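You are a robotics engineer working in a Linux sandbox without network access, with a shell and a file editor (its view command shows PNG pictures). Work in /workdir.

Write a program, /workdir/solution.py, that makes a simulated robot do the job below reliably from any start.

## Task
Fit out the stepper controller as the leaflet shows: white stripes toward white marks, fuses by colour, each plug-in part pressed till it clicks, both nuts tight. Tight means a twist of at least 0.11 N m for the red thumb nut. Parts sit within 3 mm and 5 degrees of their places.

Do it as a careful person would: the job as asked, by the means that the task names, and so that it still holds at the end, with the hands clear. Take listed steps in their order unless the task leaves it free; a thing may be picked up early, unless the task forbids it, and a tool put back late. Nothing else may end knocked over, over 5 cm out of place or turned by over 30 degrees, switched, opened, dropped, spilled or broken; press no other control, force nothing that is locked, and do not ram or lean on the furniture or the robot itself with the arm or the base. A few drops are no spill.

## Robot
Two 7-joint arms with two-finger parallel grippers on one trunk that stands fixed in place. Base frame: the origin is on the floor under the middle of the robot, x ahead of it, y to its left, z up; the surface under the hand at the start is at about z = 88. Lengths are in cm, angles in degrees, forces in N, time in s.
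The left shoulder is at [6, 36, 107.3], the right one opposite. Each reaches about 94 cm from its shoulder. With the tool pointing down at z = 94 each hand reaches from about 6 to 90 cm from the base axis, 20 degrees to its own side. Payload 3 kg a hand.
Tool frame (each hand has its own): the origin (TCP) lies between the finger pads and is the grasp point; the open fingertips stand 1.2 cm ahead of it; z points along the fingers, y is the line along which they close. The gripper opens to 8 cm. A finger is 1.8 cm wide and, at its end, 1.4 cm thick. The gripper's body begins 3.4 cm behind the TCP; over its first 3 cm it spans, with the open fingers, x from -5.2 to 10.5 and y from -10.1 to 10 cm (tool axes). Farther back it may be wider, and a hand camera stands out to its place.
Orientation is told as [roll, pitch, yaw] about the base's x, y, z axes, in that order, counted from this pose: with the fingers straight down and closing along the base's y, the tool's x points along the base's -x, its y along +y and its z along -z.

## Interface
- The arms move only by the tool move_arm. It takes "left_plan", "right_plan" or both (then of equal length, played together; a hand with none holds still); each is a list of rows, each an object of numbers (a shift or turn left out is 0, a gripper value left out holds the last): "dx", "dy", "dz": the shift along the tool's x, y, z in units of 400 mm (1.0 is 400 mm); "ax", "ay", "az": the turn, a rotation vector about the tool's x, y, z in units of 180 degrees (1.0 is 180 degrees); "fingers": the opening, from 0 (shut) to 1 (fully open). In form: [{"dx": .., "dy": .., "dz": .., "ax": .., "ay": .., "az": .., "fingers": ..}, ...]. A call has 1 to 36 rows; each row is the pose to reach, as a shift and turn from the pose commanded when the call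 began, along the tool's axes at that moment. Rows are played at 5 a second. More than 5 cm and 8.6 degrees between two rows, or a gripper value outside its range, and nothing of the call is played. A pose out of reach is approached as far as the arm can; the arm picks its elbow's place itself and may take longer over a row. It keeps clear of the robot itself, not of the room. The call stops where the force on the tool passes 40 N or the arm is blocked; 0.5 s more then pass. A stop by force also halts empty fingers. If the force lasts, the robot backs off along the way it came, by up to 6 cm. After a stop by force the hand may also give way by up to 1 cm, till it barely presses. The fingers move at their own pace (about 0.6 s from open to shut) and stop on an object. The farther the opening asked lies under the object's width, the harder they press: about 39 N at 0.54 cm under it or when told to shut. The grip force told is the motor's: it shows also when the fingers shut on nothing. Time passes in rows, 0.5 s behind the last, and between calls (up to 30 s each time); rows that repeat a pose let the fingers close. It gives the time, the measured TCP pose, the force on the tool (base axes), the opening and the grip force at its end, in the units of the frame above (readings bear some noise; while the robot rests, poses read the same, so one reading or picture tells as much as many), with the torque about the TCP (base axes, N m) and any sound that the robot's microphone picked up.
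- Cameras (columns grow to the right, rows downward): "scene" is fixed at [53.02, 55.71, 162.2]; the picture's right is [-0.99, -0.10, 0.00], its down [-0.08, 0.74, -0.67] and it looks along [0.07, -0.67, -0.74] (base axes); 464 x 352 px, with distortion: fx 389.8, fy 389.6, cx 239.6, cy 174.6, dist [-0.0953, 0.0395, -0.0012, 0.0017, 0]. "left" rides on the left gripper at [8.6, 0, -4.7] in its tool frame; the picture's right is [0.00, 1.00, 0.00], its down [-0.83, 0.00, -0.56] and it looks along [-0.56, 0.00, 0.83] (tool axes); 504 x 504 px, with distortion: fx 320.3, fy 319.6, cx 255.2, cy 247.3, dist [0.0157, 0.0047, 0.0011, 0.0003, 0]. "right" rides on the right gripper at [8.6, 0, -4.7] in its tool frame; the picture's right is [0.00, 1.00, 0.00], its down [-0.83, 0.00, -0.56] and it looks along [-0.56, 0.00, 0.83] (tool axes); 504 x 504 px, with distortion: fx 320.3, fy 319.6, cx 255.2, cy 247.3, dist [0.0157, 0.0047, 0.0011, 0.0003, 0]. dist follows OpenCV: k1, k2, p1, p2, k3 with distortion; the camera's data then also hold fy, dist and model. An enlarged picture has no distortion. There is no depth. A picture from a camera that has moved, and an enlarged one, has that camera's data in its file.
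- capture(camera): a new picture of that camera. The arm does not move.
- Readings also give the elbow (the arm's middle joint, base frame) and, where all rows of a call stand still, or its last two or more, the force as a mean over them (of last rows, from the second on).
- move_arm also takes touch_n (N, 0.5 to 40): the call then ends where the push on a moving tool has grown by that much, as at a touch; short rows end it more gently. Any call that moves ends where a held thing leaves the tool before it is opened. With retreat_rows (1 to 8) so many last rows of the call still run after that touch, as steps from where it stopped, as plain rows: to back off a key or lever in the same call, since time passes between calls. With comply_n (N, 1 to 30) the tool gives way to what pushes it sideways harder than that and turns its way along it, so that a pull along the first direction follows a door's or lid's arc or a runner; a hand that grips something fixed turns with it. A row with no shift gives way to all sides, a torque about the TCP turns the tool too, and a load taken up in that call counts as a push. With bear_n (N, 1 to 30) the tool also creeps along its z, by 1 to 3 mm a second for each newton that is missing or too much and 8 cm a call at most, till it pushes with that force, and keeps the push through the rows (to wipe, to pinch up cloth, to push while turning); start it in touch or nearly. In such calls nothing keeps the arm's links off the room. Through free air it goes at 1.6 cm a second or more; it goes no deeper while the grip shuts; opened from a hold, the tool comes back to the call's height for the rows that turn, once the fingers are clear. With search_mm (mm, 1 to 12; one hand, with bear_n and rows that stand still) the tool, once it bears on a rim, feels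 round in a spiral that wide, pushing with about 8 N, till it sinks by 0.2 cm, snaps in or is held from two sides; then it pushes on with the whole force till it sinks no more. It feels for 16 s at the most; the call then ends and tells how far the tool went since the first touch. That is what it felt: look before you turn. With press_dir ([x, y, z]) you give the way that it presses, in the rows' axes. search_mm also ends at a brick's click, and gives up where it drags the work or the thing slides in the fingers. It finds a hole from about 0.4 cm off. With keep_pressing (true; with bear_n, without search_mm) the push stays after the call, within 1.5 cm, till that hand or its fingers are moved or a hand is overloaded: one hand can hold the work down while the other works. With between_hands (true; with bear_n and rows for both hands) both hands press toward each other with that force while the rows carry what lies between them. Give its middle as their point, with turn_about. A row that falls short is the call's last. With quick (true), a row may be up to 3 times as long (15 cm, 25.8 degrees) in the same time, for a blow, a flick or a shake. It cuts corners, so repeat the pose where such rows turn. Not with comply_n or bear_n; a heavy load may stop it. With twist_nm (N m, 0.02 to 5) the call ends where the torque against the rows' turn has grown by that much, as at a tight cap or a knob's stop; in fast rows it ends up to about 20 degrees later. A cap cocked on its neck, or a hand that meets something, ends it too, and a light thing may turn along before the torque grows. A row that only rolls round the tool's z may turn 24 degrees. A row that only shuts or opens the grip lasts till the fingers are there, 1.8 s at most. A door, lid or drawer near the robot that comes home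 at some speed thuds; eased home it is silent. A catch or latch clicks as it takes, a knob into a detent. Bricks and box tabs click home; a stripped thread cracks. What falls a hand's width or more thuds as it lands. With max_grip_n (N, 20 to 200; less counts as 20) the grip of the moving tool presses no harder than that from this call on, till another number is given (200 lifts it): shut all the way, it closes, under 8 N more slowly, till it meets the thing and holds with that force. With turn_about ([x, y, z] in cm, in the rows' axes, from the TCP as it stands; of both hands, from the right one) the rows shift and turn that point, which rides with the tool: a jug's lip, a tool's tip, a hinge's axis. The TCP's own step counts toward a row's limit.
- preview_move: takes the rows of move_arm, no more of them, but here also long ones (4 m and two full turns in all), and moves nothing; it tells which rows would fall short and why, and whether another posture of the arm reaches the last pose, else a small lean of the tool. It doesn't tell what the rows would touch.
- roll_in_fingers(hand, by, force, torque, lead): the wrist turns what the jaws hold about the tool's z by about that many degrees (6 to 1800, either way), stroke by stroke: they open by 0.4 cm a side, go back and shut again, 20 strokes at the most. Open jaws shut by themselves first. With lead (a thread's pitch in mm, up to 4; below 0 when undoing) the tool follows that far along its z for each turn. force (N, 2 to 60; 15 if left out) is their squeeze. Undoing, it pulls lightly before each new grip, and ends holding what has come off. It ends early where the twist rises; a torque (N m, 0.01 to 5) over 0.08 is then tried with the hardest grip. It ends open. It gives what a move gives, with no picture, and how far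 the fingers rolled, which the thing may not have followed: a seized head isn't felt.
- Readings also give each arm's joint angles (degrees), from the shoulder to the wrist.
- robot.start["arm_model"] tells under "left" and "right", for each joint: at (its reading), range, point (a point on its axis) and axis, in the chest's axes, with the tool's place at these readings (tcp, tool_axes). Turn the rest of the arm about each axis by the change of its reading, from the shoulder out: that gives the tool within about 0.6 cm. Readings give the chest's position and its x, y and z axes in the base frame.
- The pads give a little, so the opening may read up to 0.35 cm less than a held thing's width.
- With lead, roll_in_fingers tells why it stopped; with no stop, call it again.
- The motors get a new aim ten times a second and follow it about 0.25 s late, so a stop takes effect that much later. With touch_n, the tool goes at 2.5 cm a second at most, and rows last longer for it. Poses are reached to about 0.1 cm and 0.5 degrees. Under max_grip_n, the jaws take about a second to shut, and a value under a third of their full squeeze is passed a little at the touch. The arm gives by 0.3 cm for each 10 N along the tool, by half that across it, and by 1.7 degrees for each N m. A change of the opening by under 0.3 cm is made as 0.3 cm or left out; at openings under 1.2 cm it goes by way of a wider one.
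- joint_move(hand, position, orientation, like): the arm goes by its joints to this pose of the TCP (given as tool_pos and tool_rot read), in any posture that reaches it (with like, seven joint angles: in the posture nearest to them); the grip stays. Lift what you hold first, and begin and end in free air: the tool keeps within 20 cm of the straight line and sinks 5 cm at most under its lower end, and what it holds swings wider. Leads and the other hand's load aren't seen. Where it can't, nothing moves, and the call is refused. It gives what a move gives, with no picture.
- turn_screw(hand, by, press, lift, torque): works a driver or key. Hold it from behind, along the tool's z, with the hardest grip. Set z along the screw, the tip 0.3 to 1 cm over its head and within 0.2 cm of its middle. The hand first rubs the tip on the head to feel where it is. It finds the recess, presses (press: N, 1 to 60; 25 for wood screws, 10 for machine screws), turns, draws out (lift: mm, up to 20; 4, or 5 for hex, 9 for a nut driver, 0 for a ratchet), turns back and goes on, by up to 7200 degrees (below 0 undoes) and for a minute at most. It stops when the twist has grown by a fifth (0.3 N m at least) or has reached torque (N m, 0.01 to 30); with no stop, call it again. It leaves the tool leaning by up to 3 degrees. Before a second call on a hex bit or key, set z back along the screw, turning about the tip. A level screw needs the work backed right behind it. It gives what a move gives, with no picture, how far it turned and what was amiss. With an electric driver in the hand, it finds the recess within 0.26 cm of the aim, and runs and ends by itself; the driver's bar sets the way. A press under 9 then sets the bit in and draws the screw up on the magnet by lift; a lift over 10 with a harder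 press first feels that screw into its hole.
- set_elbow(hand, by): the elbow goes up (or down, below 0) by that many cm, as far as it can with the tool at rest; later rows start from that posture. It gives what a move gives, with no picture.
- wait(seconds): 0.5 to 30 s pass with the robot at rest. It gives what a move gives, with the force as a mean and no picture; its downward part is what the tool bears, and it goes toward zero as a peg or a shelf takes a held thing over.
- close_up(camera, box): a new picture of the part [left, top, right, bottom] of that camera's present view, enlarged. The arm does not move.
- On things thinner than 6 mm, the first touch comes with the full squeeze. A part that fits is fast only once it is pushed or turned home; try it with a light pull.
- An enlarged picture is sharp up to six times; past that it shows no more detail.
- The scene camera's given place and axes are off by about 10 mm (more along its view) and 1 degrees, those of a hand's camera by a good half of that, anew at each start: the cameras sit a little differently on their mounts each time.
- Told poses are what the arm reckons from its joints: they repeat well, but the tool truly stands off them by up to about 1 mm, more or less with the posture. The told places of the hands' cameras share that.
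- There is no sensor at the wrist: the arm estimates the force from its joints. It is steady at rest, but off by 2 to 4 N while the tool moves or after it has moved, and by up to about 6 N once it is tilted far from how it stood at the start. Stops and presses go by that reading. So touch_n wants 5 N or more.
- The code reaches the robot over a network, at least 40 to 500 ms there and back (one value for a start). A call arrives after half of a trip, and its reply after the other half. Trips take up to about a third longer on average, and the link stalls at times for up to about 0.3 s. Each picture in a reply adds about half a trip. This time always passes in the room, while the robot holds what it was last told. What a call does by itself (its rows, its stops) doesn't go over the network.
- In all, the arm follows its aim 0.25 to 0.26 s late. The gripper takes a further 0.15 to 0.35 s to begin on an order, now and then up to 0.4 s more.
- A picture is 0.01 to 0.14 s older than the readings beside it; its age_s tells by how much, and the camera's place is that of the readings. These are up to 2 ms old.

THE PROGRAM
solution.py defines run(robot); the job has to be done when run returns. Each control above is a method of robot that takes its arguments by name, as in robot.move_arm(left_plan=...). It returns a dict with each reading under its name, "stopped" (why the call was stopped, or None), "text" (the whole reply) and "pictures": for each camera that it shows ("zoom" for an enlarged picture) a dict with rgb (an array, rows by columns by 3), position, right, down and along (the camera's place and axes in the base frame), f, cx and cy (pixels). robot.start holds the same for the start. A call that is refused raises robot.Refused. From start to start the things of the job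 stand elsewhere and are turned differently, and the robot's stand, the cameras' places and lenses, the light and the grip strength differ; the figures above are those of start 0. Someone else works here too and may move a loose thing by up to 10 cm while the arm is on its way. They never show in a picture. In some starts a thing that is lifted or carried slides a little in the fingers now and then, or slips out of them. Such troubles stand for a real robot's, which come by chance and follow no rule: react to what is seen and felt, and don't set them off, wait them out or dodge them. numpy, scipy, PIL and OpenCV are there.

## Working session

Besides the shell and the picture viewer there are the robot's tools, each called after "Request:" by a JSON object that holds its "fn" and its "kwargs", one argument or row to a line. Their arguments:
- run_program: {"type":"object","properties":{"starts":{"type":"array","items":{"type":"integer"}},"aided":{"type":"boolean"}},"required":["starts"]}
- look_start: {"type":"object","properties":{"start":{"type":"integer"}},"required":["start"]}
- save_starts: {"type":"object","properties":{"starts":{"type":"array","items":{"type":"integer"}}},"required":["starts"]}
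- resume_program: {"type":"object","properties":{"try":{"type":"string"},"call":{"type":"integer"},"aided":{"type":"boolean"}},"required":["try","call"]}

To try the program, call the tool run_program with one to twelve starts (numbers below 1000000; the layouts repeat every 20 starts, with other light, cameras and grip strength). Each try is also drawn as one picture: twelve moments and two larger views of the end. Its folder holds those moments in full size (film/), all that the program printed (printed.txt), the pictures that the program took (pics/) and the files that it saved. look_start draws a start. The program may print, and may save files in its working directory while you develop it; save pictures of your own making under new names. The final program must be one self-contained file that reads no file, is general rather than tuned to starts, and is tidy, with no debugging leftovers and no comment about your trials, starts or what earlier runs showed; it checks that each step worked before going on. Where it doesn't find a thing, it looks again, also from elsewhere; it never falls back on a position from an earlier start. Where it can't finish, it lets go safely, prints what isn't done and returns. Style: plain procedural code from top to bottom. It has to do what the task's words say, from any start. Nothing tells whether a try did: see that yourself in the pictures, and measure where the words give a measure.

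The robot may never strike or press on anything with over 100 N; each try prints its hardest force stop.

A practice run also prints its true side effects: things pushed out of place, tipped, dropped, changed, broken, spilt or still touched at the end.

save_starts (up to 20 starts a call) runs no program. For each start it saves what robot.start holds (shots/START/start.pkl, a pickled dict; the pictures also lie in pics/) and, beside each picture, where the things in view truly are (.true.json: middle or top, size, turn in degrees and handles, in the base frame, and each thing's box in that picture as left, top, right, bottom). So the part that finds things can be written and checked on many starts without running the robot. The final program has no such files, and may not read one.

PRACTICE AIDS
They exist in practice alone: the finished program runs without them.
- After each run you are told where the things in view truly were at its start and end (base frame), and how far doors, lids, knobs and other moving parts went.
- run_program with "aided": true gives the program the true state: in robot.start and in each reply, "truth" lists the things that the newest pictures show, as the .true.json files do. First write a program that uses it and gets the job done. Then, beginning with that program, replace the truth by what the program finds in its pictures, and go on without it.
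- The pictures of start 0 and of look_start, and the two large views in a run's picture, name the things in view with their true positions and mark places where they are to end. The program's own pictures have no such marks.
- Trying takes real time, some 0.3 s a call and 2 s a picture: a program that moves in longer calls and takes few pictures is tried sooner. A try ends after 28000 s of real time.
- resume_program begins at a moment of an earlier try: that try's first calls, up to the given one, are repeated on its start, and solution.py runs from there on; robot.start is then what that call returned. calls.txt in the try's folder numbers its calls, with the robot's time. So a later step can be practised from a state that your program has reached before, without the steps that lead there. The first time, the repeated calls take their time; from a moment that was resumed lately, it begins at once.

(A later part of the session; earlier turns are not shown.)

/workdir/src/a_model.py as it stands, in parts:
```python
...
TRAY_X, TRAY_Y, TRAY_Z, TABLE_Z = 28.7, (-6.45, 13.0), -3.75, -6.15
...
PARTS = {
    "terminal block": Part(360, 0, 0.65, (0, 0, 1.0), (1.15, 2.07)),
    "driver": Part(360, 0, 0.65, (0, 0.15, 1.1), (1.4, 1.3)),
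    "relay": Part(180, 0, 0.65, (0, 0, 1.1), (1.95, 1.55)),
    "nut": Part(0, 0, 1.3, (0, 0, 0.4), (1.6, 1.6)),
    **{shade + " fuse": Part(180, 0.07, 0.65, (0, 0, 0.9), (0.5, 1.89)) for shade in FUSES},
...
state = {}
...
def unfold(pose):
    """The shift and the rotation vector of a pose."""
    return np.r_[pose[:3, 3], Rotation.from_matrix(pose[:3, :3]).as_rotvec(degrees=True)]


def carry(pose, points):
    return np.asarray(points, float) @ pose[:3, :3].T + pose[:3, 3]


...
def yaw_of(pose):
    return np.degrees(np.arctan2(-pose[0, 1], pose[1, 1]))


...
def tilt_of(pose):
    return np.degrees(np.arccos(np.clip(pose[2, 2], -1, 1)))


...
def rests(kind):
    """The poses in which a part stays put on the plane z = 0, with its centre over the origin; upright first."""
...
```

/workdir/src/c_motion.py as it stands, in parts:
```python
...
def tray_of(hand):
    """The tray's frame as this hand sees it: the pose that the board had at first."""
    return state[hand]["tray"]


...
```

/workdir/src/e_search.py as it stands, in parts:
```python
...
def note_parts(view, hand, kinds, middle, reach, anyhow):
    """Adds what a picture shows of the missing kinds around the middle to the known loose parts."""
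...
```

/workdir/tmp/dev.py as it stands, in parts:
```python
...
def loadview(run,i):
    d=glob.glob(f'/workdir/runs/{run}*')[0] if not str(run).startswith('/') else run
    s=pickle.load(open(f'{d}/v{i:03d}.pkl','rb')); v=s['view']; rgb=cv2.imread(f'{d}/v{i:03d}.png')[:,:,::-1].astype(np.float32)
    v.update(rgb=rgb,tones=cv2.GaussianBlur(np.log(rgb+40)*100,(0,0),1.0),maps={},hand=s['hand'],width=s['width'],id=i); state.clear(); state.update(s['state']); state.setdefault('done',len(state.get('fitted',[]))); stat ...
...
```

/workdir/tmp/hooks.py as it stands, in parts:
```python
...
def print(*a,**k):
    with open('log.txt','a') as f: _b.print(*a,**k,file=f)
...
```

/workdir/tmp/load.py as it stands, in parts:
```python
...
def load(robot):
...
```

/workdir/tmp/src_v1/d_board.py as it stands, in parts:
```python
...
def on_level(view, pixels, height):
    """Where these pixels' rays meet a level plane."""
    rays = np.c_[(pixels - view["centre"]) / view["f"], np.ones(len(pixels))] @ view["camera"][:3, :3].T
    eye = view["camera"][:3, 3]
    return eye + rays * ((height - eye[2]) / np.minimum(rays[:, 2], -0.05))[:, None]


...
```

```bash
cd /workdir && cat src/f_*.py src/g_*.py src/z_*.py
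```

```text
# ---------------------------------------------------------------- choosing a hand and a hold

# tool: the tool's pose in the part's frame. exact: whether the hold is fit to seat the part.
Hold = namedtuple("Hold", "cost tool width exact")
Plan = namedtuple("Plan", "hand hold start end seats")


def hand_points(width):
    """Points on the hand's skin, with the jaws this far apart, in the tool's frame."""
    body = [Solid(0, 0, 4.8, 20.4, -9, -3.4), Solid(-3.85, 0, 2.9, 3.6, -9, -4.2), Solid(6.5, 0, 8.2, 4.6, -8, -3.4)]
    return skin(body + [Solid(0, side * (width + thick) / 2, 1.9, thick, top, tip) for side in (-1, 1)
                        for thick, top, tip in ((1.5, -0.6, TIP), (2.0, -1.4, -0.6), (2.55, -3.4, -1.4))])


def beside(points, solid):
    """How far the points lie outside a solid's ground plan."""
    local = points[:, :2] - [solid.x, solid.y]
    if solid.depth:
        return (abs(local) - [solid.width / 2, solid.depth / 2]).max(1)
    return norm(local, axis=1) - solid.width / 2


def gap(points, things):
    """How near the points come to any of the things, which are (pose, solids); 2 cm at most."""
    least = 2.0
    for pose, solids in things:
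        local = carry(inv(pose), points)
        for solid in solids:
            off = np.maximum(local[:, 2] - solid.top, solid.bottom - local[:, 2])
            if solid.top > solid.bottom and off.min() < least:
                least = min(least, np.maximum(beside(local[off < least], solid), off[off < least]).min())
    return least


def loose_things(parts):
    return [(pose, SHAPES[kind]) for kind, pose in parts]


def obstacles():
    """All that a hand has to keep clear of, in the tray's frame."""
    return [(np.eye(4), TRAY + TABLE), (state["drift"], controller())] + loose_things(state["loose"])


def top_holds(kind, turn):
    """The ways to hold a standing part by its top, with the jaws at this turn from its y."""
    part = PARTS[kind]
    x, y, z = part.hold
    return [Hold(abs(lean) / 8 + 2 * abs(shift),
                 flat(x, y, z + 0.9 * np.sin(np.radians(abs(lean))), turn) @ DOWN @ nudge([shift, 0, 0, 0, lean, 0]) @ flat(z=-TIP),
                 part.widths[turn // 90 % 2], turn % 180 == 0 or kind == "bridge")
            for lean in ((0,) if kind == "nut" else (0, -5, 5, -10, 10))
            for shift in ((0, -0.35, 0.35) if part.period else (0,))]


def side_holds(kind, turn, pose):
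    """The ways to hold from above a part that has fallen over, with the jaws at this turn from its y."""
    jaws = (pose @ flat(yaw=turn))[:3, 1]
    if abs(jaws[2]) > 0.4:
        return []
    points = carry(pose, skin(SHAPES[kind]))
    down = jaws[2] * jaws - [0, 0, 1]
    frame = np.eye(4)
    frame[:3, :3] = np.stack([np.cross(jaws, down / norm(down)), jaws, down / norm(down)], 1)
    found = []
    for lean in (0, -9, -17, 15):
        for shift in (0, -0.4, 0.4, 0.8):
            tool = frame @ nudge([shift, 0, 0, 0, lean, 0])
            tool[:3, 3] += carry(pose, [0, 0, PARTS[kind].hold[2] + 0.75])
            tips = points[:, 2].min() + 0.14 + 0.95 * abs(tool[2, 0]) + 2.8 * abs(jaws[2])
            tool = tool @ flat(z=(tips - tool[2, 3]) / tool[2, 2] - TIP)
            found.append(Hold(1 + abs(lean) / 15 + abs(shift), inv(pose) @ tool, np.ptp(points @ jaws), False))
    return found


def holds(kind, pose):
    turns = range(0, 360, 90) if PARTS[kind].period else (0,)
    return [hold for turn in turns for hold in (top_holds(kind, turn) if tilt_of(pose) < 20 else side_holds(kind, turn, pose))]


def strain(hand, hold, pose):
    """What it costs this hand to hold a part that is at this pose on the tray; None if it cannot."""
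    tool = raised(tray_of(hand) @ pose @ hold.tool, 4.5 if pose[2, 3] < 0 else 5.3 - pose[2, 3])
    if not reachable(hand, tool):
        return None
    if lean_of(tool) > STEEP:
        return lean_of(tool) / 30 + 20 / max(abs(tool[1, 3] - SHOULDERS[hand][1]), 1)
    return max(0, stretch(hand, tool) - 68.5) / 2 + stretch(hand, tool) / 50


def has_room(hold, pose, things, seats):
    """Whether the hand is clear of the things when it holds a part at this pose, and when it opens there."""
    points = carry(pose @ hold.tool, hand_points(hold.width + (0 if seats else 1.4)))
    return gap(points, things) > (-0.05 if seats else 0.1)


def carries(kind, start, end, seats=False):
    """The ways to carry a part from one pose to another without letting go, cheapest first."""
    things, found = obstacles(), []
    ends = [pose for pose in likes(kind, end) if not seats or tilt_of(pose) < 20 and abs(wrapped(yaw_of(pose), 180)) < 10]
    for hand in SIDE:
        for begin in likes(kind, start):
            for hold in holds(kind, begin):
                first = strain(hand, hold, begin) if hold.exact or not seats else None
                for pose in ends if first is not None else ():
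                    last = strain(hand, hold, pose)
                    if last is not None:
                        swing = abs(wrapped(yaw_of(pose @ hold.tool) - yaw_of(begin @ hold.tool))) / 400
                        found.append((hold.cost + first + last + swing, Plan(hand, hold, begin, pose, seats)))
    for _, plan in sorted(found, key=lambda item: item[0]):
        if has_room(plan.hold, plan.start, things, False) and has_room(plan.hold, plan.end, things, seats):
            yield plan


def free_places(kind, poses, room):
    """Those of the poses in which a part has this much room around it."""
    taken = [(state["drift"], controller())] + loose_things(state["loose"] + state["stands"])
    return (pose for pose in poses if gap(carry(raised(pose, 0.15), skin(SHAPES[kind])), taken) > room)


def stands_for(kind):
    """The empty holders or supports that take a part of this kind."""
    return [pose for name, pose in state["stands"]
            if PARTS[name].stand == PARTS[kind].stand and not is_known(pose[:2, 3], 1.0)]


def on_tray(kind, rest, start):
    """Poses on bare tray for a part that rests this way, the nearest to the start first."""
    if "fuse" in kind and tilt_of(rest) < 20:
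        return stands_for(kind)
    places = [flat(x, y, TRAY_Z) for x in np.arange(-25, 25.1, 2.5) for y in np.arange(-2.5, 10.1, 2.5)]
    poses = [place @ flat(yaw=turn) @ rest for place in sorted(places, key=lambda place: apart(place, start))
             for turn in range(0, 360 if PARTS[kind].period or tilt_of(rest) > 20 else 1, 90)]
    return free_places(kind, poses, 1.2)


def on_ledge(kind, rest):
    """Poses on the board's bare front edge, where a level hand can put a part down."""
    poses = [state["drift"] @ flat(x, y, 0, turn) @ rest
             for x in (-4.4, -1.4) for y in (-5.25, -5.45) for turn in range(0, 360, 90)]
    return free_places(kind, poses, 0.1)


def advances(kind, start, seat):
    """The carries that bring a part on: to its seat if it stands, else a quarter turn nearer to standing."""
    if tilt_of(start) < 20:
        return carries(kind, start, seat, True)
    if tilt_of(start) > 140:
        ends = (pose for rest in rests(kind) if 80 < tilt_of(rest) < 120 for pose in on_ledge(kind, rest))
    else:
        ends = stands_for(kind) if "fuse" in kind else on_ledge(kind, flat())
    return (plan for end in ends for plan in carries(kind, start, end))


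def choose(kind, start, seat):
    """A carry that brings a part on, or else takes it to a place on the tray from where there is one."""
    for plan in advances(kind, start, seat):
        return plan
    rest = min(rests(kind)[::-1], key=lambda pose: norm(pose[2, :3] - start[2, :3]))
    if not PARTS[kind].period:
        rest = min(rests(kind), key=lambda pose: abs(tilt_of(pose) - tilt_of(start)))
    for place in islice(on_tray(kind, rest, start), 120):
        for plan in islice(carries(kind, start, place), 1):
            if any(advances(kind, place, seat)):
                return plan
    raise Failed(f"no hand can bring the {kind} to its place")


# ---------------------------------------------------------------- taking and carrying

def holding(hand):
    return state[hand]["held"] is not None and opening(hand) > 0.2


def take(kind, plan):
    """Looks at a part from close by and grips it."""
    hand, hold = plan.hand, plan.hold
    tray = tray_of(hand)
    park(other(hand))
    travel(hand, raised(tray @ plan.start @ hold.tool, 4.5), hold.width + 1.2)
    middle = carry(tray @ plan.start, np.add(centre_of(kind), [PARTS[kind].hold[0] / 2, 0, 0]))
    score, seen = match(look(hand, middle, 9 if kind == "bridge" else 3), hand, kind, place_of(kind, plan.start))
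    seen = nearest_like(kind, seen, plan.start)
    agrees = apart(seen, plan.start) < 0.6 and turn_between(seen, plan.start) < 16
    if score < (0.2 if agrees else 0.33):
        raise Failed(f"the {kind} is no longer where it was")
    if not agrees:
        state["loose"].append((kind, seen))
        raise Failed(f"the {kind} has moved")
    tool = tray @ seen @ hold.tool
    if not (move(hand, [raised(tool, 2.5)]) and move(hand, [tool], touch_n=8)):
        raise Failed(f"the fingers met something on their way down to the {kind}")
    least = hold.width - 0.32 if tilt_of(seen) < 20 else hold.width / 2.5
    if not least < grip(hand, 0) < hold.width + 0.2:
        let_go(hand, 1.2)
        raise Failed(f"the {kind} was not between the fingers as it should be")
    state[hand]["held"] = inv(hold.tool)


def lift_over(points, things):
    """How far the points have to be raised to pass over the things that they are near."""
    lift = TRAY_Z + 3.4 - points[:, 2].min()
    for pose, solids in things:
        local = carry(inv(pose), points)
        for solid in solids:
            lift = max(lift, solid.top + 0.7 - local[beside(local, solid) < 1.0, 2].min(initial=99))
    return lift


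def bring(hand, kind, pose):
    """Carries the held part to a pose, no higher than the things on its way make needful."""
    goal = pose @ inv(state[hand]["held"])
    if max(lean_of(aim(hand)), lean_of(goal)) > STEEP:
        return travel(hand, goal, pace=2.5)
    points = np.vstack([hand_points(opening(hand)), carry(state[hand]["held"], skin(SHAPES[kind]))])
    things = [(state["drift"], controller())] + [item for item in loose_things(state["loose"]) if tilt_of(item[0]) < 20]
    route = [aim(hand)] + between(hand, aim(hand), goal, 1.6)
    heights = maximum_filter([step[2, 3] + lift_over(carry(inv(tray_of(hand)) @ step, points), things) for step in route], 3)
    heights[[0, -1]] = np.maximum(heights[[0, -1]], [route[0][2, 3], goal[2, 3]])
    count = np.arange(len(route))
    heights = (heights - 1.3 * abs(count - count[:, None])).max(1)
    route = [drawn_in(hand, raised(step, height - step[2, 3])) for step, height in zip(route, heights)]
    if not move(hand, [route[0], *route, goal], pace=2.5):
        raise Failed(f"the {hand} hand did not get the {kind} to where it was sent")


def see_held(view, hand, kind):
    """Finds how the part sits between the fingers now: as it was taken, or slid."""
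    solids, tool, fingers = SHAPES[kind], view["tool"], [fingers_of(hand)]
    expected = tool @ state[hand]["held"]
    level = flat(*tool[:3, 3], yaw_of(tool))
    firm = climb(view, solids, expected, np.array([0, 0.07, 0, 0, 0, 0]), fingers, level)
    firm = fit(view, solids, firm, [0.025, 0.1, 0.015, 0.1, 0.1, 0.4], fingers, level, expected)
    slid = climb(view, solids, firm, np.array([0.12, 0.02, 0.25, 0.3, 4, 0.3]), fingers, level)
    slid = fit(view, solids, slid, [0.1, 0.1, 0.3, 0.2, 4, 0.4], fingers, level, expected)
    merits = [merit(view, solids, pose, fingers) for pose in (firm, slid)]
    state[hand]["held"] = inv(tool) @ (slid if merits[1] > 1.2 * merits[0] + 0.05 else firm)
    return merits, firm, slid


def see_board(view, hand, kind, seat):
    """Finds the board's pose near a seat: it is not fixed to the tray."""
    board, parts = board_of(hand), fitted_solids()
    solids = BOARD + [solid for solid in parts if solid.colour in ("green", "white", "orange", *FUSES)]
    blockers = [fingers_of(hand), (view["tool"] @ state[hand]["held"], SHAPES[kind]), (board, parts)]
    pose = slide(view, solids, [board], 0.8, 0.08, blockers)[0][1]
    pose = climb(view, solids, pose, np.array([0.05, 0.05, 0.03, 0.1, 0.1, 0.8]), blockers, board @ seat)
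    blockers[-1] = (pose, parts)
    pose = fit(view, solids, pose, [0.3, 0.3, 0.05, 0.1, 0.1, 1], blockers, board @ seat, board)
    score = merit(view, solids, pose, blockers)
    if score < 0.1:
        return score, board
    state["drift"] = flat(*(inv(tray_of(hand)) @ pose)[:2, 3], 0, yaw_of(pose) - yaw_of(tray_of(hand)))
    return score, pose


def line_up(hand, kind, seat):
    """Brings the held part over its seat, looks at both, and gives the tool's pose for the seated part."""
    height = 5.2 if kind in ON_STUDS else 3.0
    bring(hand, kind, raised(board_of(hand) @ seat, height - seat[2, 3]))
    view = look(hand, carry(board_of(hand) @ seat, [0, 0, height - 1.2 - seat[2, 3]]), 9 if kind == "bridge" else 5.5)
    see_held(view, hand, kind)
    return see_board(view, hand, kind, seat)[1] @ seat @ inv(state[hand]["held"])


def bear(hand, force, shifts, slant=0.0, **options):
    """Pushes down with this force for a row at each shift (x, y).

    A slant toward the shoulder makes up for the way the arm gives.
    """
    toward = SHOULDERS[hand][:2] - aim(hand)[:2, 3]
    way = np.r_[slant * toward / norm(toward), -1]
    move(hand, [flat(*shift) @ aim(hand) for shift in shifts], bear_n=force,
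         press_dir=(aim(hand)[:3, :3].T @ way / norm(way)).tolist(), **options)
    if not holding(hand):
        raise Failed("the part left the fingers")


def height_over(hand, goal):
    return measured(hand)[2, 3] - goal[2, 3]


def back_off(hand):
    """Lifts the tool in one long row, since after a push its commanded pose lies below the true one."""
    move(hand, [raised(aim(hand), 3.5)])
    state[hand]["aim"] = measured(hand)


def let_go(hand, extra=0.6):
    state[hand]["held"] = None
    grip(hand, opening(hand) + extra)
    back_off(hand)


def settle(hand, goal, least):
    """Lowers the held part till it rests, and feels for its hole if it rests this high or more over the goal."""
    move(hand, [raised(goal, least / 2)], touch_n=7)
    bear(hand, 5, STILL * int(np.clip(6 + 6 * height_over(hand, goal), 8, 36)))
    if height_over(hand, goal) > least:
        bear(hand, 10, STILL * 3, search_mm=3)
    return height_over(hand, goal) < least


def set_down(hand, kind, place):
    """Puts the held part down at a pose in the tray's frame."""
    pose = tray_of(hand) @ place
    bring(hand, kind, raised(pose, 1.5))
    see_held(look(hand, carry(raised(pose, 1.5), centre_of(kind)), 9 if kind == "bridge" else 3), hand, kind)
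    goal = pose @ inv(state[hand]["held"])
    move(hand, [raised(goal, 1.2)])
    settle(hand, goal, 0.35)
    let_go(hand, 0.8)
    state["loose"].append((kind, place))


# ---------------------------------------------------------------- fitting

def lower(hand, goal, height):
    """Brings the held part straight down to this height over its seat, or till it touches."""
    if not move(hand, [raised(goal, min(height + 1.0, height_over(hand, goal)))], pace=2.5):
        raise Failed("the part did not get to its place")
    move(hand, [raised(goal, height)], touch_n=7)


def press_home(hand, kind, goal):
    """Leads a plug into its socket and presses it. Tells whether it clicked."""
    lower(hand, goal, PARTS[kind].entry + 0.2)
    for force, slant in ((6, 0), (18, 0.13), (30, 0.13)):
        bear(hand, force, STILL * 7, slant)
        if heard("snap"):
            return True
    if height_over(hand, goal) > 0.3:
        bear(hand, 30, STILL * 3, search_mm=2.5)
        if not heard("snap"):
            bear(hand, 30, STILL * 7, 0.13)
    if not heard("snap") and height_over(hand, goal) < 0.6:
        move(hand, [raised(aim(hand), -0.9)], pace=0.1)
    return heard("snap")


def thread_on(hand, kind, goal):
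    """Lowers a part over the studs. Tells whether it came to rest on its seat, or a nut on its thread."""
    lower(hand, goal, PARTS[kind].entry + 0.3)
    if not settle(hand, goal, NUT_TRAVEL + 0.35 if kind == "nut" else 0.3):
        return False
    if kind == "bridge":
        bear(hand, 6, [(0.1 * np.cos(angle), 0.1 * np.sin(angle)) for angle in np.arange(0, 13, 0.6)] + STILL * 3)
    return True


def tighten(hand, goal):
    """Turns the nut that rests on a stud down its thread. Tells whether it came tight at the thread's end."""
    nut = goal @ state[hand]["held"]
    level = flat(*nut[:3, 3], yaw_of(goal)) @ flat(z=PARTS["nut"].hold[2] + TIP) @ DOWN
    rise, rolled = height_over(hand, goal), 0
    let_go(hand, 0.8)
    move(hand, [raised(level, rise + 1.5), raised(level, rise)], pace=1.0)
    for _ in range(7):
        reply = call("roll_in_fingers", hand=hand, by=1800, force=15, torque=NUT_TWIST, lead=10 * NUT_PITCH)
        state[hand]["aim"] = measured(hand)
        rolled += reply["fingers rolled"]
        if "twist" in reply["text"] and rolled / 360 * NUT_PITCH > NUT_TRAVEL:
            return True
    return False


def install(hand, kind, seat):
    """Puts the held part in its seat, with a new look before each try, and lets go of it there."""
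    for _ in range(4):
        goal = line_up(hand, kind, seat)
        if (thread_on if kind in ON_STUDS else press_home)(hand, kind, goal):
            tight = kind != "nut" or tighten(hand, goal)
            let_go(hand)
            return tight
        back_off(hand)
    raise Failed(f"the {kind} did not go home")


def fit_part(kind, seat):
    """Fetches one part and fits it. A part that is lost on the way is looked for, and stood up if need be."""
    last = (0, 0)
    for _ in range(14):
        survey([kind], last)
        choices = [k for k, (name, _) in enumerate(state["loose"]) if name == kind]
        if not choices:
            raise Failed(f"no {kind} was found")
        nearest = min(choices, key=lambda k: apart(state["loose"][k][1], seat) - 10 * state["loose"][k][1][2, 3])
        plan = choose(kind, state["loose"].pop(nearest)[1], state["drift"] @ seat)
        try:
            take(kind, plan)
            if plan.seats:
                return install(plan.hand, kind, inv(state["drift"]) @ plan.end)
            set_down(plan.hand, kind, plan.end)
        except Failed as trouble:
            print("Trying again:", trouble)
            last = carry(inv(tray_of(plan.hand)), aim(plan.hand)[:3, 3])[:2]
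            if holding(plan.hand):
                set_down(plan.hand, kind, plan.start)
            state[plan.hand]["held"] = None
    raise Failed(f"the {kind} could not be fitted")


# ---------------------------------------------------------------- the job

def begin(robot):
    state.clear()
    state.update(robot=robot, reply=robot.start, drift=np.eye(4), done=0, loose=[], stands=[])
    for hand in SIDE:
        state[hand] = {"aim": reading(hand), "offset": np.eye(4), "mount": np.eye(4), "gains": np.ones(3), "held": None}


def prepare():
    state["right"]["tray"] = find_board()
    calibrate("right")
    state["left"]["tray"] = tray_of("right")
    calibrate("left")
    survey(list(PARTS), anyhow=False)
    state["stands"] = [(kind, pose) for kind, pose in state["loose"] if PARTS[kind].stand and tilt_of(pose) < 20]


def work():
    for kind, seat in STEPS[state["done"]:]:
        if not fit_part(kind, flat(*seat)):
            raise Failed("the nut did not come tight")
        state["done"] += 1


def run(robot):
    begin(robot)
    try:
        prepare()
        work()
    except Failed as trouble:
        print("Stopped:", trouble)
        print("Not done:", ", ".join(kind for kind, _ in STEPS[state["done"]:]))
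    for hand in SIDE:
        park(hand)
```

```bash
cd /workdir && cat tmp/hooks.py tmp/dev.py tmp/sum.py tmp/mos.py tmp/x1.py; ls runs tmp; nproc; free -g
```

```text
import pickle as _pk, time as _tm, os as _os
np.set_printoptions(precision=2,suppress=True,linewidth=200)
import builtins as _b
def print(*a,**k):
    with open('log.txt','a') as f: _b.print(*a,**k,file=f)
_T0=_tm.time(); _N=[0]; _C=[0]
def _wrap(name,post=None,pre=None):
    f=globals()[name]
    def g(*a,**k):
        if pre: pre(*a,**k)
        r=f(*a,**k)
        if post: post(r,*a,**k)
        return r
    globals()[name]=g
def _st(): return {k:x for k,x in state.items() if k not in('robot','reply')}
def _look_post(v,hand,*a,**k):
    _N[0]+=1; _C[0]+=1; v['id']=_N[0]
    cv2.imwrite(f'v{_N[0]:03d}.png',v['rgb'][:,:,::-1].clip(0,255).astype(np.uint8))
    _pk.dump(dict(view={k:v[k] for k in('told','camera','f','centre','size','tool')},hand=hand,width=opening(hand),state=_st()),open(f'v{_N[0]:03d}.pkl','wb'))
    print(f'[v{_N[0]:03d}]',end=' ')
_wrap('look',_look_post)
_G=[]
def _lu(r,*a): _G[:]=[r]
_wrap('line_up',_lu)
def _call_post(r,control,**k):
    _C[0]+=1
    h=k.get('hand') or ('left' if 'left_plan' in k else 'right')
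    extra=[l[:150] for l in r['text'].split('\n') if not l.startswith(('left','right','chest','clock','stops so far','stopped in'))]
    if control!='move_arm' or (_os.path.exists('/workdir/tmp/VERBOSE') and _C[0]<75 and _G) or extra or r['stopped'] or state.get('verbose') or 'bear_n' in k:
        p=carry(inv(tray_of(h)),measured(h)[:3,3]) if 'tray' in state[h] else r[h+'_tool_pos']
        print('   ',f'c{_C[0]}',control[:4],h[0],' '.join(f'{a}={b}' for a,b in k.items() if 'plan' not in a and a not in('hand','press_dir')),p,(f'h={height_over(h,_G[0]):.2f}' if _G else ''),'F',r[h+'_contact_force'],'Tz',r[h+'_ft_torque'][2],'w',r[h+'_gripper_width'],'|',str(r['stopped'] or '').split(';')[0][:130],*extra)
_wrap('call',_call_post)
def _u(p): u=unfold(p); return f'({u[0]:.2f},{u[1]:.2f},{u[2]:.2f}|{u[3]:.1f},{u[4]:.1f},{u[5]:.1f})'
_wrap('match',lambda r,v,h,kind,seed:print(f'm {kind} {r[0]:.2f}',_u(r[1])) if r[0]>.15 else None)
_wrap('calibrate',lambda r,h:print('  CAL',h,_u(state[h]['mount']),_u(tray_of(h)),f't={_tm.time()-_T0:.0f}'))
_wrap('choose',lambda r,kind,*a:print('  plan',r.hand,'hold',_u(r.hold.tool@DOWN),'from',_u(r.start),'to',_u(r.end)))
_H={}
def _held_post(r,v,h,kind):
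    t=v['tool']; lv=flat(*t[:3,3],yaw_of(t)); e=t@_H['h']
    print('held',*[f'{m:.2f} '+_u(inv(lv)@p@inv(e)@lv) for m,p in zip(r[0],r[1:])],'SLID' if r[0][1]>1.2*r[0][0]+.05 else '',end=' ')
_wrap('see_held',_held_post,lambda v,h,kind:_H.update(h=state[h]['held']))
_wrap('see_board',lambda r,v,h,*a:print(f'board {r[0]:.2f}',_u(inv(tray_of(h))@r[1])))
def _fp(kind,seat):
    print(f'== {kind} {seat[:2,3]} call {_C[0]} t={_tm.time()-_T0:.0f}'); _pk.dump(_st(),open(f'c{_C[0]}.pkl','wb'))
_wrap('fit_part',None,_fp)

_mv=move
def move(hand,*a,**k):
    r=_mv(hand,*a,**k)
    if 'left the tool' in str(state['reply']['stopped']):
        print('SLIP'); look(hand,carry(aim(hand)@MOUNT,[0,0,20]),30); robot_=state['robot']; robot_.capture(camera='scene'); _C[0]+=1
    return r

if _os.path.exists('/workdir/tmp/NOROLL'):
    def tighten(hand,goal): pass
import pickle,glob,sys,time,os
for _f in sorted(glob.glob('/workdir/src/[a-y]_*.py')): exec(compile(open(_f).read(),_f,'exec'))
np.set_printoptions(precision=3,suppress=True,linewidth=170)
def draw(view,items,k=1,im=None,blockers=()):
    if im is None: im=cv2.resize((255*(view['rgb'][:,:,::-1]/255.)**0.8).astype(np.uint8),None,fx=k,fy=k,interpolation=cv2.INTER_CUBIC)
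    for so,M in items:
        P,_=outline(view,so,M,max(0.05,4/k/pixels_per_cm(view,M)),blockers)
        for u in (project(view,carry(M,P))+.5)*k-.5: cv2.circle(im,tuple(np.round(u).astype(int)),0 if k<2 else 1,(255,0,255),-1)
    return im
def grid(ims,n,out='/workdir/tmp/m.png',sz=None):
    ims=[cv2.resize(i,(sz,sz),interpolation=cv2.INTER_AREA) if sz else i for i in ims]
    while len(ims)%n: ims.append(np.zeros_like(ims[0]))
    cv2.imwrite(out,np.vstack([np.hstack(ims[i:i+n]) for i in range(0,len(ims),n)]))
def loadview(run,i):
    d=glob.glob(f'/workdir/runs/{run}*')[0] if not str(run).startswith('/') else run
    s=pickle.load(open(f'{d}/v{i:03d}.pkl','rb')); v=s['view']; rgb=cv2.imread(f'{d}/v{i:03d}.png')[:,:,::-1].astype(np.float32)
    v.update(rgb=rgb,tones=cv2.GaussianBlur(np.log(rgb+40)*100,(0,0),1.0),maps={},hand=s['hand'],width=s['width'],id=i); state.clear(); state.update(s['state']); state.setdefault('done',len(state.get('fitted',[]))); state[s['hand']]['aim']=v['tool']; state['reply']={s['hand']+'_gripper_width':s['width']}; return v
def crop(v,p,half,sz=450,items=(),bl=()):
    c=project(v,p); s=half*pixels_per_cm(v,flat(*p)); k=sz/2/s
    M=np.array([[k,0,sz/2-k*c[0]],[0,k,sz/2-k*c[1]]])
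    im=cv2.warpAffine((255*(v['rgb'][:,:,::-1]/255.)**0.7).astype(np.uint8),M,(sz,sz),flags=cv2.INTER_CUBIC)
    for so,P in items:
        pts,_=outline(v,so,P,half/25,bl)
        for u in project(v,carry(P,pts))@M[:,:2].T+M[:,2]: cv2.circle(im,tuple(np.round(u).astype(int)),1,(255,0,255),-1)
    return im
import sys,re,glob
for d in sorted(sum([glob.glob('/workdir/runs/'+a+'*') for a in sys.argv[1:]],[])):
    t=open((glob.glob(d+'/log.txt')+[d+'/printed.txt'])[0]).read(); print('####',d.split('/')[-1], 'end t',re.findall(r't=(\d+)',t)[-1:])
    line=[]
    for blk in t.split('== ')[1:]:
        name=blk.split(' [')[0]; s=name[:3] if 'fuse' not in name else name[0]+'fu'
        pl=re.findall(r'plan (\w)',blk); s+=':'+''.join(pl)
        for l in blk.split('\n'):
            if 'held ' in l and 'board' in l or ' held 0' in l:
                m=re.search(r'held ([\d.]+) \(([^|]*)\|[^)]*\) ([\d.]+) \(([^|]*)\|([^)]*)\) (SLID)?',l)
                if m and m[6]: s+=f' SLID({m[1]}>{m[3]} {m[4]} p{m[5].split(",")[1]})'
                elif m and float(m[1])<.3: s+=f' lowheld({m[1]})'
                b=re.search(r'board ([\d.]+)',l)
                if b and float(b[1])<.2: s+=f' lowboard({b[1]})'
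            m=re.search(r'bear_n=(\d+)( search)?.* h=([-\d.]+)',l)
            if m: s+=f" {m[1]}{'S' if m[2] else ''}:{m[3].replace('0.','.')}"
            if 'roll ' in l: s+=' R'+re.search(r'rolled: ([-\d]+)',l)[1]+('T' if 'twist' in l else '')
            if '40 N' in l: s+=' 40N'
            if 'heard' in l: s+='!' if 'snap' in l else ' '+l[l.index('heard'):][:30]
            if 'SLIP' in l: s+=' SLIP'
            for k in('Trying again:','Not done','Traceback'):
                if k in l: s+=' <'+l[l.index(k):].replace('Trying again: ','')[:60]+'>'
        line.append(s)
    print(' | '.join(line))
import sys,cv2,numpy as np,glob
out=sys.argv[1]; n=int(sys.argv[2]); sz=int(sys.argv[3]); fs=sys.argv[4:]
flip=False
if fs[0]=='flip': flip=True; fs=fs[1:]
ims=[]
for f in fs:
    im=cv2.imread(f)
    if flip: im=im[::-1,::-1].copy()
    im=cv2.resize(im,(sz,sz*im.shape[0]//im.shape[1]),interpolation=cv2.INTER_AREA if sz<im.shape[1] else cv2.INTER_CUBIC)
    o=np.zeros((sz,sz,3),np.uint8); o[:im.shape[0]]=im[:sz]
    cv2.putText(o,f.split('/')[-1][:-4],(4,16),0,0.5,(0,255,255),1); ims.append(o)
while len(ims)%n: ims.append(np.zeros_like(ims[0]))
cv2.imwrite(out,np.vstack([np.hstack(ims[i:i+n]) for i in range(0,len(ims),n)]))

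def run(robot):
    begin(robot)
    b=[t for t in robot.start['truth'] if 'base' in t['name']][0]
    T=flat(*b['centre'][:2],94.15,b['yaw'])
    for h in SIDE: state[h]['tray']=T
    for h in SIDE:
        park(other(h))
        for x in (-4,):
          for head,leans in((180,(45,65,80,90)),(180-35*SIDE[h],(65,90)),(0,(-40,-55))):
            for lean in leans:
                P=T@flat(x,-5.3,5.0,90+head)@DOWN@nudge([0,0,0,0,lean,0])@flat(z=-TIP)
                try:
                    ok=move(h,[P]); r=state['reply']
                    print(h,x,head,lean,'z',P[:3,2],ok,unfold(inv(P)@measured(h)),r[h+'_joint angles'],r[h+'_elbow'],r[h+'_contact_force'])
                except Exception as e: print(h,head,lean,e)
            move(h,[T@flat(x,-5.3,9.0,90+head)@DOWN])
runs:
002_start1
003_start0
004_start0
005_start0
006_start0
007_start0
008_start0
008_start11
008_start6
008_start9
009_start0
010_start0
011_start0
011_start11
012_start11
013_start0
013_start11
014_start2
014_start3
015_start2
015_start4
016_start2
017_start21
017_start25
017_start26
017_start27
017_start28
017_start29
017_start30
017_start32
018_start33
018_start34
018_start35
018_start36
018_start37
018_start38
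018_start39
018_start40
018_start42
018_start43
018_start44
018_start51
019_start44
020_start44
021_start33
021_start44
021_start51

tmp:
ba0.py
ba1.pkl
ba1.py
bundle.py
bviews.pkl
cal_r.pkl
dev.py
geo.py
hooks.py
lib0.py
load.py
m.png
m1.py
m2.png
m2.py
m3.py
m4.py
m5.py
m6.py
m7.py
m_driver.png
m_fuse.png
m_knob.png
m_module.png
m_relay.png
m_terminal.png
modcams.pkl
mos.py
o2.txt
p.sh
q.py
sheet.py
sheet_left.png
sheet_right.png
sheet_scene.png
src_v1
sum.py
t1.py
t2.py
t3.py
t4.py
t5.py
t6.py
t7.py
x1.py
x2.py
x3.py
2
               total        used        free      shared  buff/cache   available
Mem:               3           0           3           0           0           3
Swap:              0           0           0
```

```bash
cd /workdir && grep -h "roll " runs/018_start33/log.txt | head -5; grep -rn "fingers rolled" tmp/src_v1 | head; ls runs/018_start33 | head -20; grep -n "roll" runs/018_start33/calls.txt | head -3; python3 -c "
import pickle
d=pickle.load(open('shots/0/start.pkl','rb')) if __import__('os').path.exists('shots/0/start.pkl') else None
print(d.keys() if d else None)"; ls shots
```

```text
    c306 roll l by=1800 force=15 torque=0.16 lead=0.8 [-8.03 -0.29  5.06] h=0.16 F [2.0, 0.0, -0.5] Tz -0.21 w 2.55 |  fingers rolled: 1010.0 strokes: 7
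    c307 roll l by=1800 force=15 torque=0.16 lead=0.8 [-8.16 -0.14  4.95] h=0.05 F [2.8, -1.0, -0.9] Tz -0.06 w 2.44 |  fingers rolled: 900.0 strokes: 6
    c308 roll l by=1800 force=15 torque=0.16 lead=0.8 [-8.18  0.02  4.8 ] h=-0.10 F [1.9, 0.0, -0.2] Tz 0.13 w 2.37 | the twist at the wrist rose to the torque asked for fingers rolled: 275.0 strokes: 4 stopped: the twist at the wrist rose to the torque asked for
    c326 roll r by=1800 force=15 torque=0.16 lead=0.8 [7.76 0.29 5.01] h=0.13 F [-0.4, -0.2, 0.1] Tz 0.07 w 2.55 |  fingers rolled: 1060.0 strokes: 7
    c327 roll r by=1800 force=15 torque=0.16 lead=0.8 [7.74 0.24 4.77] h=-0.11 F [-1.7, 0.4, 1.4] Tz -0.11 w 2.44 |  fingers rolled: 890.0 strokes: 6
c112.pkl
c127.pkl
c140.pkl
c153.pkl
c166.pkl
c179.pkl
c194.pkl
c209.pkl
c223.pkl
c237.pkl
c251.pkl
c264.pkl
c278.pkl
c291.pkl
c310.pkl
c43.pkl
c57.pkl
c70.pkl
c85.pkl
c98.pkl
306:306 801.9 s roll_in_fingers
307:307 863.4 s roll_in_fingers
308:308 898.6 s roll_in_fingers
dict_keys(['stopped', 'text', 'clock', 'left_tool_pos', 'left_tool_rot', 'left_contact_force', 'left_ft_torque', 'left_gripper_width', 'left_finger_force', 'left_joint angles', 'left_elbow', 'right_tool_pos', 'right_tool_rot', 'right_contact_force', 'right_ft_torque', 'right_gripper_width', 'right_finger_force', 'right_joint angles', 'right_elbow', 'chest position', 'chest axes', 'pictures', 'arm_model'])
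0
1
10
11
12
13
14
15
16
17
18
19
2
3
4
5
6
7
8
9
```

```bash
cd /workdir && head -c 5000 runs/018_start33/log.txt
```

```text
[v001] [v002] [v003] [v004] [v005] [v006] [v007]   CAL right (0.30,-0.43,1.26|0.0,-0.7,0.1) (58.43,12.51,94.20|-0.0,-0.0,-91.5) t=113
[v008] [v009] [v010] [v011] [v012] [v013]   CAL left (-0.13,0.20,-0.95|0.2,0.2,0.4) (58.57,12.44,94.18|-0.0,-0.0,-91.2) t=214
[v014] m bridge 0.66 (0.00,11.08,-2.95|0.0,0.0,0.0)
[v015] [v016] [v017] m relay 0.76 (18.01,0.05,-3.75|0.0,-0.0,0.1)
m relay 0.73 (13.40,0.05,-3.75|0.0,-0.0,0.5)
m red fuse 0.60 (18.04,-4.56,-3.68|0.0,0.0,0.1)
m yellow fuse 0.77 (13.42,-4.55,-3.68|0.0,0.0,-0.4)
m pillar 0.22 (12.16,-6.38,-3.75|0.0,-0.0,0.0)
[v018] [v019] m nut 0.78 (27.18,0.04,-3.75|-0.0,0.0,0.0)
m nut 0.74 (22.59,0.04,-3.76|-0.0,0.0,0.0)
m blue fuse 0.64 (22.58,-4.56,-3.68|0.0,0.0,-0.0)
m knob 0.73 (27.18,-4.54,-3.75|0.0,0.0,0.0)
[v020] m pillar 0.69 (22.58,5.09,-3.75|-0.0,-0.0,0.0)
[v021] m terminal block 0.66 (-22.62,-0.14,-3.75|0.0,0.0,90.2)
m terminal block 0.66 (-27.21,-0.14,-3.75|-0.0,-0.0,-0.2)
m driver 0.44 (-22.60,-4.75,-3.75|0.0,0.0,0.1)
m driver 0.46 (-27.21,-4.75,-3.75|-0.0,-0.0,-90.1)
m pillar 0.69 (-22.61,4.91,-3.75|0.0,0.0,0.0)
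[v022] m module 0.67 (-27.21,5.37,-3.75|0.0,-0.0,-0.0)
[v023] m terminal block 0.66 (-13.42,-0.13,-3.75|0.0,0.0,-0.4)
m terminal block 0.62 (-18.02,-0.14,-3.75|-0.0,0.0,-0.1)
m driver 0.59 (-13.42,-4.74,-3.75|0.0,0.0,-0.2)
m driver 0.57 (-18.01,-4.74,-3.75|0.0,0.0,90.2)
== terminal block [5.1 4.4] call 43 t=417
  plan left hold (-0.10,0.00,2.27|0.0,-5.0,0.0) from (-13.42,-0.13,-3.75|0.0,0.0,-0.4) to (5.10,4.40,0.10|0.0,0.0,0.0)
[v024] m terminal block 0.82 (-13.37,-0.09,-3.75|0.0,0.0,0.2)
[v025] held 0.44 (-0.01,0.02,-0.01|-0.1,0.0,0.3) 0.44 (0.02,0.03,-0.03|-0.3,0.1,0.2)  board 0.68 (0.00,0.02,0.03|-0.0,0.0,-0.0)
    c53 move l bear_n=6 [5.01 4.45 2.61] h=0.20 F [0.2, -0.2, 6.0] Tz 0.26 w 1.11 | 
    c54 move l bear_n=18 [4.99 4.45 2.6 ] h=0.19 F [0.6, 0.5, 17.6] Tz 0.2 w 1.11 | 
    c55 move l bear_n=30 [4.97 4.42 2.49] h=0.08 F [-2.1, 3.8, 30.5] Tz 0.2 w 1.11 |  heard: snap
== terminal block [1.7 4.4] call 57 t=468
  plan left hold (0.00,0.00,2.20|0.0,0.0,0.0) from (-18.02,-0.14,-3.75|-0.0,0.0,-0.1) to (1.70,4.42,0.10|0.0,0.0,-0.0)
[v026] m terminal block 0.82 (-17.99,-0.11,-3.75|-0.0,0.0,0.5)
[v027] held 0.53 (-0.02,0.02,-0.01|-0.0,0.1,0.0) 0.56 (-0.02,0.02,-0.01|-0.1,0.6,0.0)  board 0.68 (-0.01,0.02,0.05|-0.1,0.0,0.1)
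    c67 move l bear_n=6 [1.72 4.46 2.53] h=0.17 F [-1.9, 0.3, 5.6] Tz 0.16 w 1.07 | 
    c68 move l bear_n=18 [1.7  4.4  2.41] h=0.05 F [-2.2, 1.4, 19.5] Tz 0.08 w 1.11 |  heard: snap
== terminal block [-1.7  4.4] call 70 t=501
  plan left hold (0.00,0.00,2.20|0.0,0.0,0.0) from (-22.62,-0.14,-3.75|0.0,0.0,90.2) to (-1.71,4.42,0.10|0.0,0.0,0.1)
[v028] m terminal block 0.84 (-22.64,-0.16,-3.75|-0.0,-0.0,90.1)
[v029] held 0.51 (-0.02,0.02,-0.02|-0.0,0.0,-0.1) 0.51 (0.01,0.02,-0.04|-0.0,0.3,-0.1)  board 0.58 (0.01,0.02,0.00|-0.0,0.0,0.1)
    c80 move l bear_n=6 [-1.67  4.46  2.84] h=0.52 F [1.7, -0.2, 6.7] Tz 0.09 w 1.07 | 
    c81 move l bear_n=18 [-1.68  4.46  2.84] h=0.52 F [-2.8, 1.6, 19.8] Tz 0.19 w 1.07 | 
    c82 move l bear_n=30 [-1.68  4.45  2.83] h=0.51 F [-2.9, 2.0, 30.0] Tz 0.1 w 1.07 | 
    c83 move l bear_n=30 search_mm=2.5 [-1.75  4.36  2.34] h=0.02 F [1.0, -2.2, -1.1] Tz 0.28 w 1.07 | stopped in row 3 (left hand): it sank and bears again, or is held from two sides the left tool went since the first touch: [-0.08, 0.06, -0.47] heard: snap
== terminal block [-5.1  4.4] call 85 t=544
  plan left hold (0.00,0.00,2.20|0.0,0.0,0.0) from (-27.21,-0.14,-3.75|-0.0,-0.0,-0.2) to (-5.10,4.41,0.10|0.0,0.0,0.1)
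[v030] m terminal block 0.80 (-27.18,-0.13,-3.75|-0.0,-0.0,0.1)
[v031] held 0.51 (0.02,0.02,0.01|-0.0,0.0,-0.1) 0.51 (0.02,0.02,0.01|-0.0,0.4,-0.1)  board 0.58 (-0.01,-0.03,0.01|0.0,0.0,0.3)
    c95 move l bear_n=6 [-5.15  4.35  2.48] h=0.17 F [-1.4, -0.7, 5.3] Tz 0.25 w 1.07 | 
    c96 move l bear_n=18 [-5.16  4.32  2.38] h=0.07 F [-4.6, -1.1, 19.9] Tz 0.19 w 1.07 |  heard: snap
== knob [ 8.1 -3.9] call 98 t=578
  plan right hold (0.00,0.00,1.80|0.0,0.0,0.0) from (27.18,-4.54,-3.75|0.0,-0.0,180.0) to (8.11,-3.89,0.72|-0.0,-0.0,-179.7)
[v032] m knob 0.78 (27.28,-4.49,-3.75|0.0,-0.0,180.0)
[v033] held 0.61 (-0.03,0.02,-0.03|0.0,0.0,-0.0) 0.62 (0.01,0.02,-0.06|-0.0,0.2,-0.0)  board 0.55 (0.05,0.04,0.00|0.1,0.0,0.2)
    c109 move r bear_n=6 [ 8.13 -3.75  3.6 ] h=1.05 F [-1.6, -1.2, 4.6] Tz 0.09 w 1.7 | 
    c110 move r bear_n=18 [ 8.2  -3.82  2.56] h=0.01 F [-2.5, -2.5, 18.4] Tz 0.0 w 1.7 |  heard: snap
== module [-8.   3.9] call 112 t=621
  plan left hold (0.00,0.25,2.34|0.0,0.0,0.0) from (-27.21,5.37,-3.75|0.0,-0.0,-0.0) to (-7.97,3.91,0.10|0.0,0.0,0.2)
[v034] m module 0.83 (-27.22,5.38,-3.75|0.0,-0.0,0.0)
[v035] held 0.51 (-0.02,0.01,-0.01|0.0,0.0,-0.0) 0.51 (-0.01,0.01,-0.01|-0.0,0.5,0.0)  board 0.57 (0.02,-0.04,0.01|-0.0,0.0,0.2)
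    c123 move l bear_n=6 [-7.96  4.14  3.01] h=0.55 F [0.0, -1.1, 5.4] Tz 0.14 w 1.85 | 
    c124 move l bear_n=18 [-7.96  4.12  3.  ] h=0.54 F [-1.0, -0.6, 17.9] Tz 0.15 w 1.85 | 
    c125 mo
```

```bash
cd /workdir && cat > tmp/q.py <<'EOF'
exec(open('/workdir/tmp/dev.py').read())
def u(p): a=unfold(p); return f'({a[0]:.2f},{a[1]:.2f},{a[2]:.2f}|t{tilt_of(p):.0f} y{yaw_of(p):.0f})'
for k in PARTS:
    print(k,[(round(tilt_of(r)),round(r[2,3],2)) for r in rests(k)])
def centre(v):
    p=on_level(v,v['size'][None]/2.,tray_of(v['hand'])[2,3]+TRAY_Z+1)[0]
    return carry(inv(tray_of(v['hand'])),p)[:2]
for run,ids in (('018_start33',range(15,24)),('017_start21',range(15,24))):
    loose=[]
    for i in ids:
        v=loadview(run,i); state['loose']=loose; state['done']=0
        n=len(loose); t=time.time()
        note_parts(v,v['hand'],[k for k in PARTS if k!='bridge'],centre(v),5.3,False)
        print(run,i,centre(v),f'{time.time()-t:.1f}s',[(k,u(p)) for k,p in loose[n:]])
EOF
python3 tmp/q.py
```

```text
terminal block [(0, np.float64(0.0)), (90, np.float64(0.59)), (180, np.float64(1.89)), (90, np.float64(1.01)), (90, np.float64(0.59)), (90, np.float64(1.01))]
driver [(0, np.float64(0.0)), (67, np.float64(0.74)), (114, np.float64(1.3)), (180, np.float64(1.96)), (70, np.float64(0.52)), (95, np.float64(0.83)), (67, np.float64(0.74)), (99, np.float64(1.15)), (70, np.float64(0.52)), (95, np.float64(0.83))]
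relay [(0, np.float64(0.0)), (90, np.float64(0.96)), (180, np.float64(2.11)), (90, np.float64(0.76))]
nut [(0, np.float64(0.0)), (56, np.float64(0.5)), (90, np.float64(0.8)), (180, np.float64(1.2))]
red fuse [(0, np.float64(0.07)), (90, np.float64(0.25)), (180, np.float64(1.8)), (90, np.float64(0.9))]
blue fuse [(0, np.float64(0.07)), (90, np.float64(0.25)), (180, np.float64(1.8)), (90, np.float64(0.9))]
yellow fuse [(0, np.float64(0.07)), (90, np.float64(0.25)), (180, np.float64(1.8)), (90, np.float64(0.9))]
knob [(0, np.float64(0.0)), (90, np.float64(0.9)), (180, np.float64(1.6))]
module [(0, np.float64(0.0)), (180, np.float64(1.53)), (63, np.float64(0.54)), (103, np.float64(1.05)), (63, np.float64(1.16)), (114, np.float64(1.76)), (63, np.float64(0.54)), (103, np.float64(1.05))]
pillar [(0, np.float64(0.0)), (90, np.float64(0.7))]
bridge [(0, np.float64(0.8)), (0, np.float64(0.0))]
018_start33 15 [-4.775 10.537] 6.9s [('knob', '(-3.53,11.20,-2.85|t92 y24)')]
018_start33 16 [ 4.818 10.482] 8.9s []
018_start33 17 [14.568 -1.506] 6.4s [('relay', '(18.01,0.05,-3.75|t0 y0)'), ('relay', '(13.40,0.05,-3.74|t0 y0)'), ('red fuse', '(18.04,-4.55,-3.68|t0 y0)'), ('yellow fuse', '(13.42,-4.56,-3.68|t0 y0)')]
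018_start33 18 [14.52   8.089] 2.3s []
018_start33 19 [24.082 -1.493] 4.9s [('nut', '(27.18,0.05,-3.76|t0 y0)'), ('nut', '(22.59,0.04,-3.76|t0 y0)'), ('blue fuse', '(22.59,-4.55,-3.68|t0 y-0)'), ('pillar', '(27.64,-3.76,-3.06|t92 y-128)')]
018_start33 20 [24.063  8.08 ] 2.5s [('pillar', '(22.59,5.09,-3.75|t0 y0)')]
018_start33 21 [-24.076  -1.567] 12.8s [('terminal block', '(-22.61,-0.14,-3.74|t0 y90)'), ('terminal block', '(-27.21,-0.14,-3.75|t0 y-0)'), ('driver', '(-27.21,-4.75,-3.75|t0 y-90)'), ('driver', '(-22.60,-4.75,-3.75|t0 y0)')]
018_start33 22 [-24.091   8.059] 4.0s [('module', '(-27.21,5.37,-3.75|t0 y-0)')]
018_start33 23 [-14.511  -1.511] 10.6s [('terminal block', '(-13.42,-0.13,-3.75|t0 y-0)'), ('terminal block', '(-18.03,-0.14,-3.75|t0 y-0)'), ('driver', '(-13.42,-4.75,-3.75|t0 y-0)'), ('driver', '(-18.01,-4.74,-3.75|t0 y90)')]
017_start21 15 [-4.811 10.506] 3.2s [('knob', '(-3.59,11.19,-2.87|t89 y80)')]
017_start21 16 [ 4.789 10.5  ] 4.4s []
017_start21 17 [14.523 -1.485] 6.0s [('relay', '(13.47,0.12,-3.75|t0 y0)'), ('relay', '(18.07,0.11,-3.75|t0 y-0)'), ('red fuse', '(18.07,-4.46,-3.69|t0 y-1)'), ('yellow fuse', '(13.49,-4.48,-3.68|t0 y-0)'), ('pillar', '(15.25,-3.30,-3.08|t95 y-153)')]
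017_start21 18 [14.509  8.066] 2.0s []
017_start21 19 [24.062 -1.489] 4.4s [('nut', '(27.21,0.13,-3.75|t0 y0)'), ('nut', '(22.62,0.12,-3.76|t0 y0)'), ('blue fuse', '(22.63,-4.47,-3.68|t0 y0)')]
017_start21 20 [24.102  8.106] 4.2s [('pillar', '(22.62,5.16,-3.75|t0 y0)')]
017_start21 21 [-24.069  -1.542] 12.4s [('terminal block', '(-22.62,-0.09,-3.75|t0 y90)'), ('terminal block', '(-27.21,-0.09,-3.75|t0 y-0)'), ('driver', '(-27.22,-4.69,-3.75|t0 y-90)'), ('driver', '(-22.59,-4.68,-3.75|t0 y0)')]
017_start21 22 [-24.094   8.081] 3.9s [('module', '(-27.21,5.44,-3.75|t0 y-0)')]
017_start21 23 [-14.532  -1.505] 11.8s [('terminal block', '(-13.43,-0.07,-3.75|t0 y-0)'), ('terminal block', '(-18.03,-0.08,-3.75|t0 y0)'), ('driver', '(-13.44,-4.68,-3.75|t0 y0)'), ('driver', '(-18.02,-4.69,-3.75|t0 y90)')]
```

```bash
cd /workdir && rm -f tmp/m.png && python3 tmp/mos.py tmp/m.png 3 500 runs/018_start33/v019.png runs/017_start21/v017.png runs/017_start21/v019.png runs/018_start37/v065.png runs/015_start2/v040.png runs/018_start40/v052.png
```

```text
(no output)
```

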